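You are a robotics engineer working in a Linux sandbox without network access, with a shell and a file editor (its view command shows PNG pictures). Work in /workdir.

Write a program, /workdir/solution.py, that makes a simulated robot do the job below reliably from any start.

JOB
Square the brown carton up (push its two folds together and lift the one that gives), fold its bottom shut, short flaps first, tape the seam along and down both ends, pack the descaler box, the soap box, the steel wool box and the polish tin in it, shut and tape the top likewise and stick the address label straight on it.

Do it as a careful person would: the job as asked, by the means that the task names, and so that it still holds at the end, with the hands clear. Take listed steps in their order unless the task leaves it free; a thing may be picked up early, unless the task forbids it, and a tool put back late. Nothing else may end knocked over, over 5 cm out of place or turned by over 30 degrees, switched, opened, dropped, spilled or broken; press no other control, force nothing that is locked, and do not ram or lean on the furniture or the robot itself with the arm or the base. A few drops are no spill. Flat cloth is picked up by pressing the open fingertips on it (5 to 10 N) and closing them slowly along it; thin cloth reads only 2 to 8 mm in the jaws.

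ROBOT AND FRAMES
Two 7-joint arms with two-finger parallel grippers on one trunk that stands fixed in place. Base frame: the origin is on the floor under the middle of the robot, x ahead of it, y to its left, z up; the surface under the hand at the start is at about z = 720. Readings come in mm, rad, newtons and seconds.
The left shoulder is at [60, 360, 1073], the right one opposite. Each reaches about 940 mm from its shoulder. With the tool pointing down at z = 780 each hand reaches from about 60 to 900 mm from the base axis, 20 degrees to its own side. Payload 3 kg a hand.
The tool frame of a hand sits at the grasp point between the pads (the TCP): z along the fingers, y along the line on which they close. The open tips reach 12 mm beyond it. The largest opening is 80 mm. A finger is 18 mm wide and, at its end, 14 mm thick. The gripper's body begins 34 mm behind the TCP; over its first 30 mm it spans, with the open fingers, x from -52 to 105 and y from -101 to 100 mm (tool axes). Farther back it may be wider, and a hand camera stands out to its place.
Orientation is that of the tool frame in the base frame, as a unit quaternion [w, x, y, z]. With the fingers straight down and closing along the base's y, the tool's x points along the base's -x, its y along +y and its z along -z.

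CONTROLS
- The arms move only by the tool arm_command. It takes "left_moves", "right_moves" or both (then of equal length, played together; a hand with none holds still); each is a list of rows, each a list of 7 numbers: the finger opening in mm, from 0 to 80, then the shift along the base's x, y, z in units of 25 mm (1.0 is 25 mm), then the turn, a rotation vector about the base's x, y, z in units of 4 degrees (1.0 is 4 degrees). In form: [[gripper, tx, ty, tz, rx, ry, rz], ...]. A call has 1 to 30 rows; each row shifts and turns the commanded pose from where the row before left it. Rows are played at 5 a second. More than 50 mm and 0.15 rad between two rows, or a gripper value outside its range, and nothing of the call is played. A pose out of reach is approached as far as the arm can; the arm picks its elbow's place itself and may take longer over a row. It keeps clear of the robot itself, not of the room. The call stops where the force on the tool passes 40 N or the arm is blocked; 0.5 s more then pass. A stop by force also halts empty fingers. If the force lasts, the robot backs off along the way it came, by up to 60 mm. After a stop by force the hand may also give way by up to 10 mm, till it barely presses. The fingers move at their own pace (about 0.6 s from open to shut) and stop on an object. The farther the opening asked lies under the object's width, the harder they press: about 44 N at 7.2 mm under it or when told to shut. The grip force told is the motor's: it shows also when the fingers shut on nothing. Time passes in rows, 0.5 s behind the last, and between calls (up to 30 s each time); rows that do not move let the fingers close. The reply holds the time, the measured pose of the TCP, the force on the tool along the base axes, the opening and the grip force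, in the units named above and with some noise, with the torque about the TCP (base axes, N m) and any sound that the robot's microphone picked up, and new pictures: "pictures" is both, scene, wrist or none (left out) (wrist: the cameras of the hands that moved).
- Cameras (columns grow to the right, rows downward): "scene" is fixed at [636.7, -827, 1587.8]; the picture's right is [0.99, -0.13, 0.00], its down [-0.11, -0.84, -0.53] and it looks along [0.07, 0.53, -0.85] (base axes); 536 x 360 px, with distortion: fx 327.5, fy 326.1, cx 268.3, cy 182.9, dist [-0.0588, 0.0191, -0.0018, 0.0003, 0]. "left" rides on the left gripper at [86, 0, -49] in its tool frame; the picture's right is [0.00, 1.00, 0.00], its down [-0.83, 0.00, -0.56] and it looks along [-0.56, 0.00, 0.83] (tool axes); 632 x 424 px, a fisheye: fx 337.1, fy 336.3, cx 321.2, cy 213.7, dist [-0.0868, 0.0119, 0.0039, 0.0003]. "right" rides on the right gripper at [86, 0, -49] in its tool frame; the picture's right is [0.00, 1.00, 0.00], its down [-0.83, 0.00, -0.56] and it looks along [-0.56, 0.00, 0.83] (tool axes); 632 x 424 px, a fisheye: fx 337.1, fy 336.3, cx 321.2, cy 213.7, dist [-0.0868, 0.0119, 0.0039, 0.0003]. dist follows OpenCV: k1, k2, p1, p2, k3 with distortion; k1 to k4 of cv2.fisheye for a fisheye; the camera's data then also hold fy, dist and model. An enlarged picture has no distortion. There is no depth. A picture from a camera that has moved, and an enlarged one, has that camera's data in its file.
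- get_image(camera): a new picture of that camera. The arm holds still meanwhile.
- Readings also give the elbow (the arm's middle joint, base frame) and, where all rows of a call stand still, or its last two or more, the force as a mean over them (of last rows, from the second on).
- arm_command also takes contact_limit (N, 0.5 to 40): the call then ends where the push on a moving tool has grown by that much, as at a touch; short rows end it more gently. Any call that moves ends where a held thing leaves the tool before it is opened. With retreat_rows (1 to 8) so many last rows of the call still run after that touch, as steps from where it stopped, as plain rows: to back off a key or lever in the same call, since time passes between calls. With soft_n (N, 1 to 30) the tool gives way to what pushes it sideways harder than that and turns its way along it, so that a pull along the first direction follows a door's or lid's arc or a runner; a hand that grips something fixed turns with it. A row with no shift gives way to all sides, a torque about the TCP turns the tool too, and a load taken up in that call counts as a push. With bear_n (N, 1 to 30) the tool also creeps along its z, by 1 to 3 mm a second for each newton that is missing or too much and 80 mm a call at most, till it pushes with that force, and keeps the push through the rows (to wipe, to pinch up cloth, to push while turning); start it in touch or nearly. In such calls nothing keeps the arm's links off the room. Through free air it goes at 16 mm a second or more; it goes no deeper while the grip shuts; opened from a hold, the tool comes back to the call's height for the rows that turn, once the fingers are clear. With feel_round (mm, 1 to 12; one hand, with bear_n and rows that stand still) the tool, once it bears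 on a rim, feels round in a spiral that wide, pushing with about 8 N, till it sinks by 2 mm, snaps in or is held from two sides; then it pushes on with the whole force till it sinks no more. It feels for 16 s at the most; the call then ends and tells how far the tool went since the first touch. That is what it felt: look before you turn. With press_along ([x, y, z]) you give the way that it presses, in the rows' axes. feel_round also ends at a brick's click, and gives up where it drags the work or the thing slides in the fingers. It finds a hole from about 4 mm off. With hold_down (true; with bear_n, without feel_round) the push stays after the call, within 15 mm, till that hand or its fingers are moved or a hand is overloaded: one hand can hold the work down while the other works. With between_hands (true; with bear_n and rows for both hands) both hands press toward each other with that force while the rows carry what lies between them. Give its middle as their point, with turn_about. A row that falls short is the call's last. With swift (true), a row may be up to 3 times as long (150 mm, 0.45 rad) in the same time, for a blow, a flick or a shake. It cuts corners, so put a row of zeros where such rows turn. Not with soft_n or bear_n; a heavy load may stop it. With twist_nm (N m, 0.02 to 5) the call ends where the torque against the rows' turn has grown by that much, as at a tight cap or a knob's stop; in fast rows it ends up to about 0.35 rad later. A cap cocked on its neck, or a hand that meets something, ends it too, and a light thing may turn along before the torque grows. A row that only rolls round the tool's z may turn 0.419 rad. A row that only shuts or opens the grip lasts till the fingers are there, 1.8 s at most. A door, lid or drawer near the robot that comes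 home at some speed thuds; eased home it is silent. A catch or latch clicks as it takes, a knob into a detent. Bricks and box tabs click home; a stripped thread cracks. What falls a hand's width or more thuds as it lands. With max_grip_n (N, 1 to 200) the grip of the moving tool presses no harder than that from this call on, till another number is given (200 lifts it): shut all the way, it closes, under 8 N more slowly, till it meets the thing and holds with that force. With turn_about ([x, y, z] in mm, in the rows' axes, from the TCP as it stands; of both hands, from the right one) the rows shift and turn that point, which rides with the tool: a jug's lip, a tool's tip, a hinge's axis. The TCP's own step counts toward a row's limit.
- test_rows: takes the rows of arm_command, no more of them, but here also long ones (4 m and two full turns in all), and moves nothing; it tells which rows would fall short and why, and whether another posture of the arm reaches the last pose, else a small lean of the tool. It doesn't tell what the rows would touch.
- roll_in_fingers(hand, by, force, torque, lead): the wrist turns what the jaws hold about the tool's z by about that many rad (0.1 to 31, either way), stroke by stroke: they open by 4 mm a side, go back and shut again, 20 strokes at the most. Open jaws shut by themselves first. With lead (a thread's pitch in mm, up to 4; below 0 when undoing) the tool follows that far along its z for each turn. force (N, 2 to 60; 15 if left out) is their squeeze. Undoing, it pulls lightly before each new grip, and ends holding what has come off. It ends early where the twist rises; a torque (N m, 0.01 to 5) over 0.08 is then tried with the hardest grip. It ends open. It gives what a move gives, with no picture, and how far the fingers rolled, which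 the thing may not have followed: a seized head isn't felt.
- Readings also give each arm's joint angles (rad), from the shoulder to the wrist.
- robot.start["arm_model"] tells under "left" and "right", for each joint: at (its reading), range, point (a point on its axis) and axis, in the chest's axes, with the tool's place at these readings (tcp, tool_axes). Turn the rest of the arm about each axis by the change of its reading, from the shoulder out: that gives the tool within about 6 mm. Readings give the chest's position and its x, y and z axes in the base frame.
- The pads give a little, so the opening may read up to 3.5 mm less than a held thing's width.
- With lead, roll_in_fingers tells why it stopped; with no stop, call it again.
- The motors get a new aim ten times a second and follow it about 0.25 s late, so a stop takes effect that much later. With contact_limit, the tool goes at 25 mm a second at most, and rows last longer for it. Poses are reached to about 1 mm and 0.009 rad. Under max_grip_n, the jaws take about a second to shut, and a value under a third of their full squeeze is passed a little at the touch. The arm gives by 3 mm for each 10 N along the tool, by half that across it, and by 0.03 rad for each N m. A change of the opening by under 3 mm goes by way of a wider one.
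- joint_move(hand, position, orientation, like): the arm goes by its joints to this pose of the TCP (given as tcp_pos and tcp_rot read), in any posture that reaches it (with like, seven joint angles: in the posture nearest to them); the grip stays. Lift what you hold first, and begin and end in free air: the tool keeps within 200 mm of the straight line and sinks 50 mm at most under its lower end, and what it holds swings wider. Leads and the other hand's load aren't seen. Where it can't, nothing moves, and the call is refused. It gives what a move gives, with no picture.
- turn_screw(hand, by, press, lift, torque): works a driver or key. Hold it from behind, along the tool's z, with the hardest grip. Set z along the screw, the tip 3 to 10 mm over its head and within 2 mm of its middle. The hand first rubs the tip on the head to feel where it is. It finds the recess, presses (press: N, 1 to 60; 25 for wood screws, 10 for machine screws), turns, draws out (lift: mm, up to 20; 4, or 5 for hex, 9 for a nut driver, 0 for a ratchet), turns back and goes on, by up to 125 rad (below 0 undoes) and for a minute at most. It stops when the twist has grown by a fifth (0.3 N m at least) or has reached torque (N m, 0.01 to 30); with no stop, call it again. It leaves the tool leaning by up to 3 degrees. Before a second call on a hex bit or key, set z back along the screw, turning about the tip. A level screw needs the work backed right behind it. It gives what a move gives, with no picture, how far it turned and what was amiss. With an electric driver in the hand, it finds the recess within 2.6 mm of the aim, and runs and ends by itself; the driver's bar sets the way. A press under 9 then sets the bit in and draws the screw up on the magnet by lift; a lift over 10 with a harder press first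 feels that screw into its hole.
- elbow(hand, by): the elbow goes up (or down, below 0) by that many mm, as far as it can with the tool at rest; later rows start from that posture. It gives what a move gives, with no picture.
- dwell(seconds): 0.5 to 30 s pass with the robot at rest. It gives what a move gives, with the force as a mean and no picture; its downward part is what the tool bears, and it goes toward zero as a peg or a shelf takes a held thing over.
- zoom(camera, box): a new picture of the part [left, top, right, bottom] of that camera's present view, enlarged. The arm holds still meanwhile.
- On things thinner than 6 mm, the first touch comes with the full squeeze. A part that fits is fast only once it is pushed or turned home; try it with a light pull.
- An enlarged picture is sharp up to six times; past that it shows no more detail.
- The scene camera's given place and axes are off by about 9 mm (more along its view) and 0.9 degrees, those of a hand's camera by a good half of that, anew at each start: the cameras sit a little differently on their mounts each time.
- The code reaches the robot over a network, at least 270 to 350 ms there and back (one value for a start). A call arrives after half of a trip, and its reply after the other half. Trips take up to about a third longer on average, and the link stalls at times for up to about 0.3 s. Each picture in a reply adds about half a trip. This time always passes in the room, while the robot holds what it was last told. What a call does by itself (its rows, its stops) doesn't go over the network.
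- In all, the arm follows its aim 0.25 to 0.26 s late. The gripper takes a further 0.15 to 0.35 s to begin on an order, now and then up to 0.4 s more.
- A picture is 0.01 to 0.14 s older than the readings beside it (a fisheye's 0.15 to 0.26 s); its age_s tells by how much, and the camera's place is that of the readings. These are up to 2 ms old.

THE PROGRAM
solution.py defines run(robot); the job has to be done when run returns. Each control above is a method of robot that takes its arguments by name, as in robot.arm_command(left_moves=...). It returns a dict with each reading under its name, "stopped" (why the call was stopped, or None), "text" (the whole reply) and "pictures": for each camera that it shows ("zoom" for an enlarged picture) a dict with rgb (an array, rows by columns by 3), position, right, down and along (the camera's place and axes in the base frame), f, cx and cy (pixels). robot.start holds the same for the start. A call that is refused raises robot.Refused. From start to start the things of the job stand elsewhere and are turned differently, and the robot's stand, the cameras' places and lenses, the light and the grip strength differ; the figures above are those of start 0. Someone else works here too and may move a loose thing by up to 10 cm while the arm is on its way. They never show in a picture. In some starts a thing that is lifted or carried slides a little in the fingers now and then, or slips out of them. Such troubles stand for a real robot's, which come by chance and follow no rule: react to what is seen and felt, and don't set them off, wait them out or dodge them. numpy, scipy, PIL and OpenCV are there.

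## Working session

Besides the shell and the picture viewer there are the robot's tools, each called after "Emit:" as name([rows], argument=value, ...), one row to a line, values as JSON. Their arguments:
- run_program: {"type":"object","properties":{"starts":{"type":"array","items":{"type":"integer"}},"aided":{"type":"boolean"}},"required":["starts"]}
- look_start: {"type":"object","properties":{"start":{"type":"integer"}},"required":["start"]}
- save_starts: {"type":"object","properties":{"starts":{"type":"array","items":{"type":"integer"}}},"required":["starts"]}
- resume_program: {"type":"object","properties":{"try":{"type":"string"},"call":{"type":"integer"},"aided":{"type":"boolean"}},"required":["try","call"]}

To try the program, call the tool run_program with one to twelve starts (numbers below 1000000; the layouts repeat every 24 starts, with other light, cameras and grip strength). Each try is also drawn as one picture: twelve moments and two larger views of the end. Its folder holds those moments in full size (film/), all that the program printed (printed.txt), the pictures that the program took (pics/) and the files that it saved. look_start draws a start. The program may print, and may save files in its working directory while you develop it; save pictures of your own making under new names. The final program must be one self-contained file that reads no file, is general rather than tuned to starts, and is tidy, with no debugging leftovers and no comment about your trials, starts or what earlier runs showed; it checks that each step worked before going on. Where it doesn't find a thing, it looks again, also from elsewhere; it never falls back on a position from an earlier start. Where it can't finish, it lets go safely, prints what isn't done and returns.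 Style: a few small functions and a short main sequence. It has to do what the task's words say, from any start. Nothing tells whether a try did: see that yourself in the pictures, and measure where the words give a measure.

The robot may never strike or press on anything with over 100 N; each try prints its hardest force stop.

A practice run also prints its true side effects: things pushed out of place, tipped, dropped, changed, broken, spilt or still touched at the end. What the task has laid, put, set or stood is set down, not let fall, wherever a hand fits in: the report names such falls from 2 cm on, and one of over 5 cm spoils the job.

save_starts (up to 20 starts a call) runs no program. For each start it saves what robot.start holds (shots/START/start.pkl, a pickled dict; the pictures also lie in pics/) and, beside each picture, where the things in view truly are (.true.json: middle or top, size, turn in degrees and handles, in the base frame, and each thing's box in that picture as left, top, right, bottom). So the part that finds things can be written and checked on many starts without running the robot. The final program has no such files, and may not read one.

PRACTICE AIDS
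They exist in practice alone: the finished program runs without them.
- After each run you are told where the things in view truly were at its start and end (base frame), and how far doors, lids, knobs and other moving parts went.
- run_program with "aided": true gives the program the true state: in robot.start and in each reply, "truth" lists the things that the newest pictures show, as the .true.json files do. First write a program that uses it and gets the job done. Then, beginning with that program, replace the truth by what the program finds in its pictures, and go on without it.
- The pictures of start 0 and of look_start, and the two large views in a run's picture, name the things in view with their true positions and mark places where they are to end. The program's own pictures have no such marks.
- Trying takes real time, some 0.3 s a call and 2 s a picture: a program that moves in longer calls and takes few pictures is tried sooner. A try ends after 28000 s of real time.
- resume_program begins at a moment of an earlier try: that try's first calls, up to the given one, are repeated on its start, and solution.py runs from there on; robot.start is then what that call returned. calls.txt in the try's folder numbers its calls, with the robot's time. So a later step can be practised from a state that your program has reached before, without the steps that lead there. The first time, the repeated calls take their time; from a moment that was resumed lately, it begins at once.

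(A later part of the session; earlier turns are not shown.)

View /tmp/a.png

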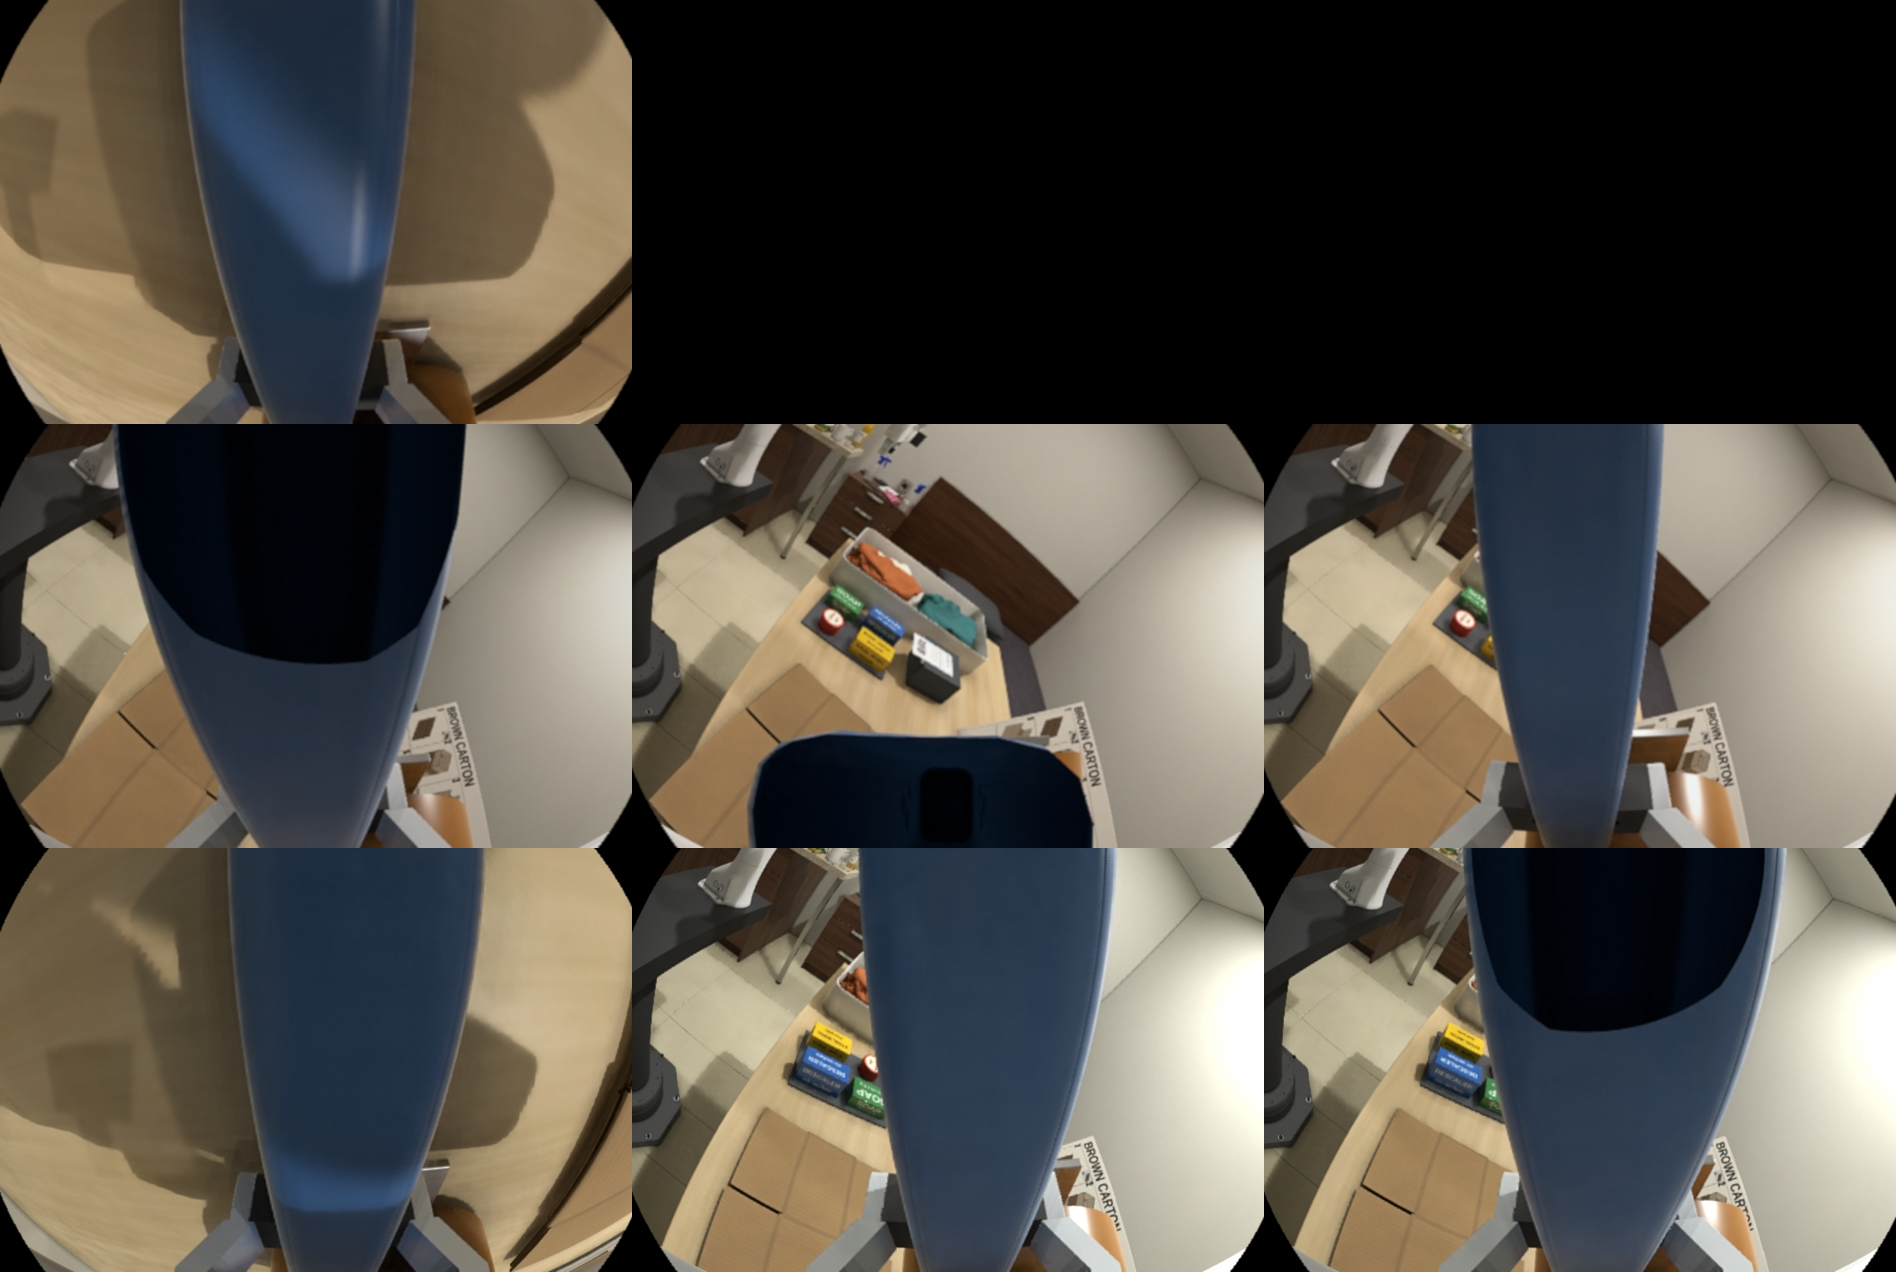

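```bash
cd /workdir && ls && ls src dev && wc -l src/*
```

```text
dev
pics
runs
shots
solution.py
src
start0
view
dev:
cl.py
e1.py
flip.py
gun1.py
gun2.py
gun3.py
k1.py
k2.py
kin.py
label.py
lay.py
lg.sh
lib0.py
mk.sh
mock.py
mock_more.py
mont.py
pack1.py
pack2.py
s12.py
s3.py
s4.py
s5.py
stat.py
t1.py
t_cal.py
t_plan.py
t_trace.py
tape_a_full.py
tape_b.py
tape_top.py
tile.py
tl.py
top.py
tp.py
tv.py
u.py
v1.py
z_dev.py

src:
a_base.py
b_vision.py
c_things.py
d_arms.py
e_square.py
f_flaps.py
g_tape.py
h_pack.py
i_label.py
y_main.py
   71 src/a_base.py
  167 src/b_vision.py
   80 src/c_things.py
  151 src/d_arms.py
  228 src/e_square.py
  158 src/f_flaps.py
  149 src/g_tape.py
  216 src/h_pack.py
   66 src/i_label.py
   23 src/y_main.py
 1309 total
```

```bash
cd /workdir && cat src/a_base.py src/b_vision.py src/c_things.py
```

```text
"""Squares a flat carton up, shuts and tapes its bottom, packs it, shuts and tapes its top and labels it.

Lengths are in mm, angles in degrees, forces in N. A carton's own frame has x along its seam.
"""
import contextlib
import itertools
import re

import cv2
import numpy as np
from scipy.optimize import least_squares
from scipy.spatial.transform import Rotation

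LEFT, RIGHT = 'left', 'right'
X, Y, Z = np.eye(3)
TABLE = 720.0


class Failed(Exception):
    """A step that could not be done."""


def vec(*values):
    return np.array(values, float)


def unit(v):
    return v / np.linalg.norm(v, axis=-1, keepdims=True)


def sin(angle):
    return np.sin(np.radians(angle))


def cos(angle):
    return np.cos(np.radians(angle))


def rot(axis, angle):
    return Rotation.from_rotvec(unit(axis) * np.radians(angle)).as_matrix()


def tool(fingers, camera):
    """The tool's axes, given where its fingers point and on which side its camera is."""
    z = unit(fingers)
    x = unit(camera - (camera @ z) * z)
    return np.column_stack([x, np.cross(z, x), z])


def wrap(angle, period=360):
    return (angle + period / 2) % period - period / 2


DOWN, CAMERA_LEFT, CAMERA_RIGHT = tool(-Z, -X), tool(-Z, Y), tool(-Z, -Y)


class Place:
    """A level frame; calling it turns its own coordinates into the base's."""

    def __init__(self, x, y, yaw, z=TABLE, score=0.0):
        self.origin, self.yaw, self.axes, self.score = vec(x, y, z), yaw, rot(Z, yaw), score

    def __call__(self, x, y, z):
        return self.origin + self.axes @ vec(x, y, z)

    def local(self, point):
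        return (point - self.origin) @ self.axes

    def near(self, other, shift, turn):
        return np.linalg.norm((self.origin - other.origin)[:2]) < shift and abs(wrap(self.yaw - other.yaw)) < turn


# ---------------------------------------------------------------- pictures

class View:
    """A picture of a hand's camera; mount is how far that camera sits off its given place."""

    def __init__(self, picture, mount):
        self.picture, self.rgb = picture, picture['rgb']
        given = np.column_stack([picture['right'], picture['down'], picture['along']])
        self.origin = picture['position'] + given @ mount[:3]
        self.axes = given @ Rotation.from_rotvec(np.radians(mount[3:])).as_matrix()
        self.centre, self.focal = vec(picture['cx'], picture['cy']), vec(picture['f'], picture['fy'])
        self.edges = {}

    def _stretch(self, angle):
        k, a2 = self.picture['dist'], angle * angle
        return 1 + a2 * (k[0] + a2 * (k[1] + a2 * (k[2] + a2 * k[3])))

    def project(self, points):
        p = (points - self.origin) @ self.axes
        radius = np.hypot(p[..., 0], p[..., 1]) + 1e-9
        angle = np.arctan2(radius, p[..., 2])
        return self.centre + self.focal * p[..., :2] * (angle * self._stretch(angle) / radius)[..., None]

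    def rays(self, pixels):
        p = (pixels - self.centre) / self.focal
        angle = radius = np.hypot(p[..., 0], p[..., 1]) + 1e-9
        for _ in range(10):
            angle = radius / self._stretch(angle)
        return np.concatenate([p * (np.sin(angle) / radius)[..., None], np.cos(angle)[..., None]], -1) @ self.axes.T

    def sees(self, pixels):
        """Which pixels lie in the lens's circle and clear of the open fingers."""
        u, v = np.moveaxis(pixels - self.centre, -1, 0)
        inside = (pixels > 3).all(-1) & (pixels < vec(*self.rgb.shape[1::-1]) - 4).all(-1) & (u * u + v * v < 315 ** 2)
        return inside & ((v < 85) | (np.abs(u) < 110))

    def colours(self, points):
        """The colours at points in space; NaN where the picture does not show them."""
        pixels = self.project(points)
        found = sample(self.rgb.astype(np.float32), pixels)
        found[~self.sees(pixels)] = np.nan
        return found


def sample(image, pixels):
    """Bilinear lookup."""
    u = np.clip(pixels[..., 0], 0, image.shape[1] - 1.001)
    v = np.clip(pixels[..., 1], 0, image.shape[0] - 1.001)
    i, j = v.astype(int), u.astype(int)
    a, b = (v - i)[..., None], (u - j)[..., None]
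    return (image[i, j] * (1 - b) + image[i, j + 1] * b) * (1 - a) + (image[i + 1, j] * (1 - b) + image[i + 1, j + 1] * b) * a


def calibrate(pictures):
    """Finds the camera's mount: the one with which the rays to one spot from different pictures meet."""
    sift, matcher, spots = cv2.SIFT_create(contrastThreshold=0.02), cv2.BFMatcher(), []
    for picture in pictures:
        keys, marks = sift.detectAndCompute(cv2.cvtColor(picture['rgb'], cv2.COLOR_RGB2GRAY), None)
        pixels = np.array([key.pt for key in keys]) - 0.25
        seen = View(picture, np.zeros(6)).sees(pixels)
        spots.append((pixels[seen], marks[seen]))
    pairs = []
    for i, j in itertools.combinations(range(len(pictures)), 2):
        good = [a for a, b in matcher.knnMatch(spots[i][1], spots[j][1], k=2) if a.distance < 0.75 * b.distance]
        pairs.append((i, j, spots[i][0][[m.queryIdx for m in good]], spots[j][0][[m.trainIdx for m in good]]))

    def misses(mount):
        views, parts = [View(picture, mount) for picture in pictures], []
        for i, j, first, second in pairs:
            base, a, b = unit(views[j].origin - views[i].origin), views[i].rays(first), views[j].rays(second)
            across_a, across_b = np.cross(base, a), np.cross(base, b)
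            parts.append(np.sum(across_a * b, -1) / np.sqrt(np.sum(across_a ** 2 + across_b ** 2, -1)) * views[i].focal[0])
        return np.concatenate(parts + [mount / vec(6, 6, 6, 0.6, 0.6, 0.6)])

    mount = np.zeros(6)
    for scale in (4, 1.5, 0.5):
        mount = least_squares(misses, mount, loss='cauchy', f_scale=scale, x_scale=vec(10, 10, 10, 1, 1, 1)).x
    return mount


def edge_maps(view, spread):
    """For each of eight directions, how clearly an edge runs that way within spread pixels (0 to 1)."""
    if spread not in view.edges:
        if spread:
            disc = cv2.getStructuringElement(cv2.MORPH_ELLIPSE, (2 * spread + 1,) * 2)
            maps = [cv2.dilate(m, disc) for m in edge_maps(view, 0)]
        else:
            light = cv2.GaussianBlur(np.log(view.rgb.astype(np.float32) + 20), (0, 0), 0.7)
            du, dv = cv2.Sobel(light, -1, 1, 0, scale=1 / 8), cv2.Sobel(light, -1, 0, 1, scale=1 / 8)
            across = [np.linalg.norm(dv * cos(a) - du * sin(a), axis=-1) for a in np.arange(8) * 22.5]
            clear = [np.maximum(across[k] - across[k - 4], 0) for k in range(8)]
            seen = view.sees(np.dstack(np.meshgrid(np.arange(light.shape[1]), np.arange(light.shape[0]))))
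            maps = [np.where(seen, c / (c + 0.06), 0.1).astype(np.float32) for c in clear]
        view.edges[spread] = np.stack(maps)
    return view.edges[spread]


def outline(*corners):
    """The lines round a polygon."""
    return list(zip(corners, corners[1:] + corners[:1]))


def rectangle(length, width, z, x=0, y=0):
    return outline(*[(x + a * length / 2, y + b * width / 2, z) for a, b in ((1, 1), (-1, 1), (-1, -1), (1, -1))])


def circle(radius, z, x=0, y=0):
    return outline(*[(x + radius * cos(a), y + radius * sin(a), z) for a in range(0, 360, 15)])


def match(views, lines, poses, spread=0, count=300):
    """How well the lines of a model lie on edges in the views, for each of the poses (x, y, yaw, z)."""
    lines = np.array(lines, float)
    lengths = np.linalg.norm(lines[:, 1] - lines[:, 0], axis=1)
    along = np.interp((np.arange(count) + 0.5) / count * lengths.sum(), np.r_[0, lengths.cumsum()], np.arange(len(lines) + 1))
    start, end = np.moveaxis(lines[along.astype(int)], 1, 0)
    points = start + (end - start) * (along % 1)[:, None]
    total = np.zeros(len(poses))
    for yaw in np.unique(poses[:, 2]):
        chosen = poses[:, 2] == yaw
        placed = points @ rot(Z, yaw).T + poses[chosen][:, None, [0, 1, 3]]
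        middle = placed.mean(0)
        for view in views:
            way = view.project(middle + unit(end - start) @ rot(Z, yaw).T) - view.project(middle)
            kind = np.round(np.arctan2(way[:, 1], way[:, 0]) * 8 / np.pi).astype(int) % 8
            maps = edge_maps(view, spread)
            pixels = np.clip(view.project(placed), 0, vec(*maps.shape[:0:-1]) - 1)
            pixels[..., 1] += kind * maps.shape[1]
            total[chosen] += sample(maps.reshape(-1, maps.shape[2], 1), pixels).mean((1, 2))
    return total / len(views)


def grid(middle, reach, turn, step, turn_step):
    shifts = np.arange(-(reach // step), reach // step + 1) * step
    turns = np.arange(-(turn // turn_step), turn // turn_step + 1) * turn_step
    return middle + np.array(list(itertools.product(shifts, shifts, turns, [0])))


def fit(views, lines, guess, reach, turn):
    """The place of a model within reach and turn of a guess; its score tells how well it lies on edges."""
    turn_step = np.degrees(6 / np.linalg.norm(np.array(lines, float)[..., :2], axis=-1).max())
    poses = grid(vec(*guess.origin[:2], guess.yaw, guess.origin[2]), reach, turn, 5, turn_step)
    scores, found = match(views, lines, poses, 3, 90), []
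    for _ in range(5):
        pose = poses[scores.argmax()]
        scores[(np.abs(poses - pose) < vec(8, 8, 1.5 * turn_step, 1)).all(1)] = 0
        for step, spread in ((2, 1), (1, 0), (0.4, 0)):
            nearby = grid(pose, 2 * step, 2 * step * turn_step / 5, step, step * turn_step / 5)
            fine = match(views, lines, nearby, spread)
            pose = nearby[fine.argmax()]
        found.append(Place(*pose, score=fine.max()))
    return max(found, key=lambda place: place.score)


def tinted(colours, hue, saturation, value=0.12):
    """Which colours have a hue (degrees) and a saturation in the given ranges."""
    shown = np.nan_to_num(colours).astype(np.float32).reshape(-1, 1, 3) / 255
    h, s, v = np.moveaxis(cv2.cvtColor(shown, cv2.COLOR_RGB2HSV).reshape(colours.shape), -1, 0)
    return ((h - hue[0]) % 360 <= hue[1] - hue[0]) & (s >= saturation[0]) & (s <= saturation[1]) & (v > value)


def patch(place, xs, ys, z, step=2):
    """Points over a level rectangle of a frame."""
    x, y = np.meshgrid(np.arange(xs[0], xs[1] + 1, step), np.arange(ys[0], ys[1] + 1, step))
    return np.dstack([x, y, np.full(x.shape, z)]) @ place.axes.T + place.origin


# ---------------------------------------------------------------- the things and how they look

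def mirrored(lines, axis):
    flip = np.where(np.arange(3) == axis, -1, 1)
    return list(lines) + [(vec(*a) * flip, vec(*b) * flip) for a, b in lines]


def flat_carton(rise=2.0):
    """The flat carton, about the middle of its lower long wall, with its short walls at an angle."""
    def short(x, s):
        return x, 114 - s * cos(rise), 5.5 + s * sin(rise)

    def long(x, s):
        return x, short(x, 168)[1] - s, short(x, 168)[2] + 2
    return mirrored([(short(0, 0), short(47, 0)), (short(47, 4), short(131.5, 4)), (short(131.5, 4), short(131.5, 164)),
                     (short(47, 164), short(131.5, 164)), (long(51, 1), long(137, 1)), (long(137, 1), long(137, 235)),
                     (long(0, 235), long(137, 235))], 0)


TAPE_GUN = (rectangle(127, 20, 44, -89, -17) + circle(53.5, 55, 34, 8) + circle(37, 55, 34, 8) + circle(12, 55, 140, -50.5))
LABEL, LABEL_HEIGHT = rectangle(114, 76, 0), 795.0
BOARD, BOARD_TOP = rectangle(220, 170, 6), 726.0
BASKET, BASKET_TOP = rectangle(498, 288, 85), 805.0

# The goods' sizes, ranges of hue and least saturations.
TIN, STEEL_WOOL, SOAP, DESCALER = 'polish tin', 'steel wool box', 'soap box', 'descaler box'
GOODS = {TIN: ((54, 54, 31), (340, 374), 0.4), STEEL_WOOL: ((90, 50, 42), (40, 66), 0.68),
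         SOAP: ((85, 54, 32), (95, 165), 0.3), DESCALER: ((95, 45, 50), (196, 245), 0.35)}


def good_lines(size):
    length, width, height = size
    if length == width:
        return circle(length / 2, height) + circle(length / 2, 0)[::2]
    return rectangle(length, width, height) * 2 + rectangle(length, width, 0)


def spot_good(view, name, floor, xs, ys):
    """Where the colour of a good shows most over a part of a floor; None if it does not show."""
    size, hue, saturation = GOODS[name]
    area = patch(floor, xs, ys, size[2] * 0.8, 4)
    mask = tinted(view.colours(area), hue, (saturation, 1)).astype(np.float32)
    share = cv2.GaussianBlur(cv2.blur(mask, (13, 13)), (0, 0), 3)
    return area.reshape(-1, 3)[share.argmax()] if share.max() > 0.06 else None


FAR, NEAR, LEFT_FLAP, RIGHT_FLAP = (1, 0), (-1, 0), (0, 1), (0, -1)
UNFOLDED = dict.fromkeys((FAR, NEAR, LEFT_FLAP, RIGHT_FLAP), 0)
BOTTOM_UP, UPRIGHT = TABLE + 183, TABLE + 98


def flap_lines(flap, angle):
    """A flap of the standing carton that is folded in by an angle. The short flaps' hinges are at z = 0."""
    out, along = vec(*flap, 0), vec(*flap[::-1], 0) * (80 if flap[0] else 117)
    hinge = out * 121.5 if flap[0] else out * 86.5 + Z * 3.5
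    up, face = Z * cos(angle) - out * sin(angle), (out * cos(angle) + Z * sin(angle)) * 1.75
    edges = [hinge + up * 85 + face] + [hinge + up * 85 - face] * int(angle < 45) + [hinge + face] * int(angle >= 45)
    return [(p - along, p + along) for p in edges] + [(hinge + side, hinge + side + up * 85) for side in (along, -along)]


def skewed(lines, box):
    """The creases keep the carton two degrees out of square."""
    skew = sin(2) if box.origin[2] == BOTTOM_UP else -sin(2)
    return np.array(lines, float) @ (np.eye(3) + skew * np.outer(Y, X))


def open_carton(angles):
    corners = mirrored(mirrored([((120, 85, 0), (120, 85, -90))], 0), 1)
    return corners + [line for flap, angle in angles.items() for line in flap_lines(flap, angle)]


def lying_carton(lean):
    """The squared carton on its long wall, about that wall's middle."""
    y, z = 172 * sin(lean), 172 * cos(lean) + 4
    return mirrored(mirrored([((51, 118, 0), (137, 118, 0))], 1) + [((137, -118, 2), (137, 118, 2))], 0) + mirrored(
        [((137, y - 118, z), (137, y + 118, z))] + [((0, y + side, z), (137, y + side, z)) for side in (-120, 120)], 0)


SHUT_CARTON = mirrored([((-117, 88, 4), (117, 88, 4))], 1) + mirrored([((123, -84, 1), (123, 84, 1))], 0)
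```

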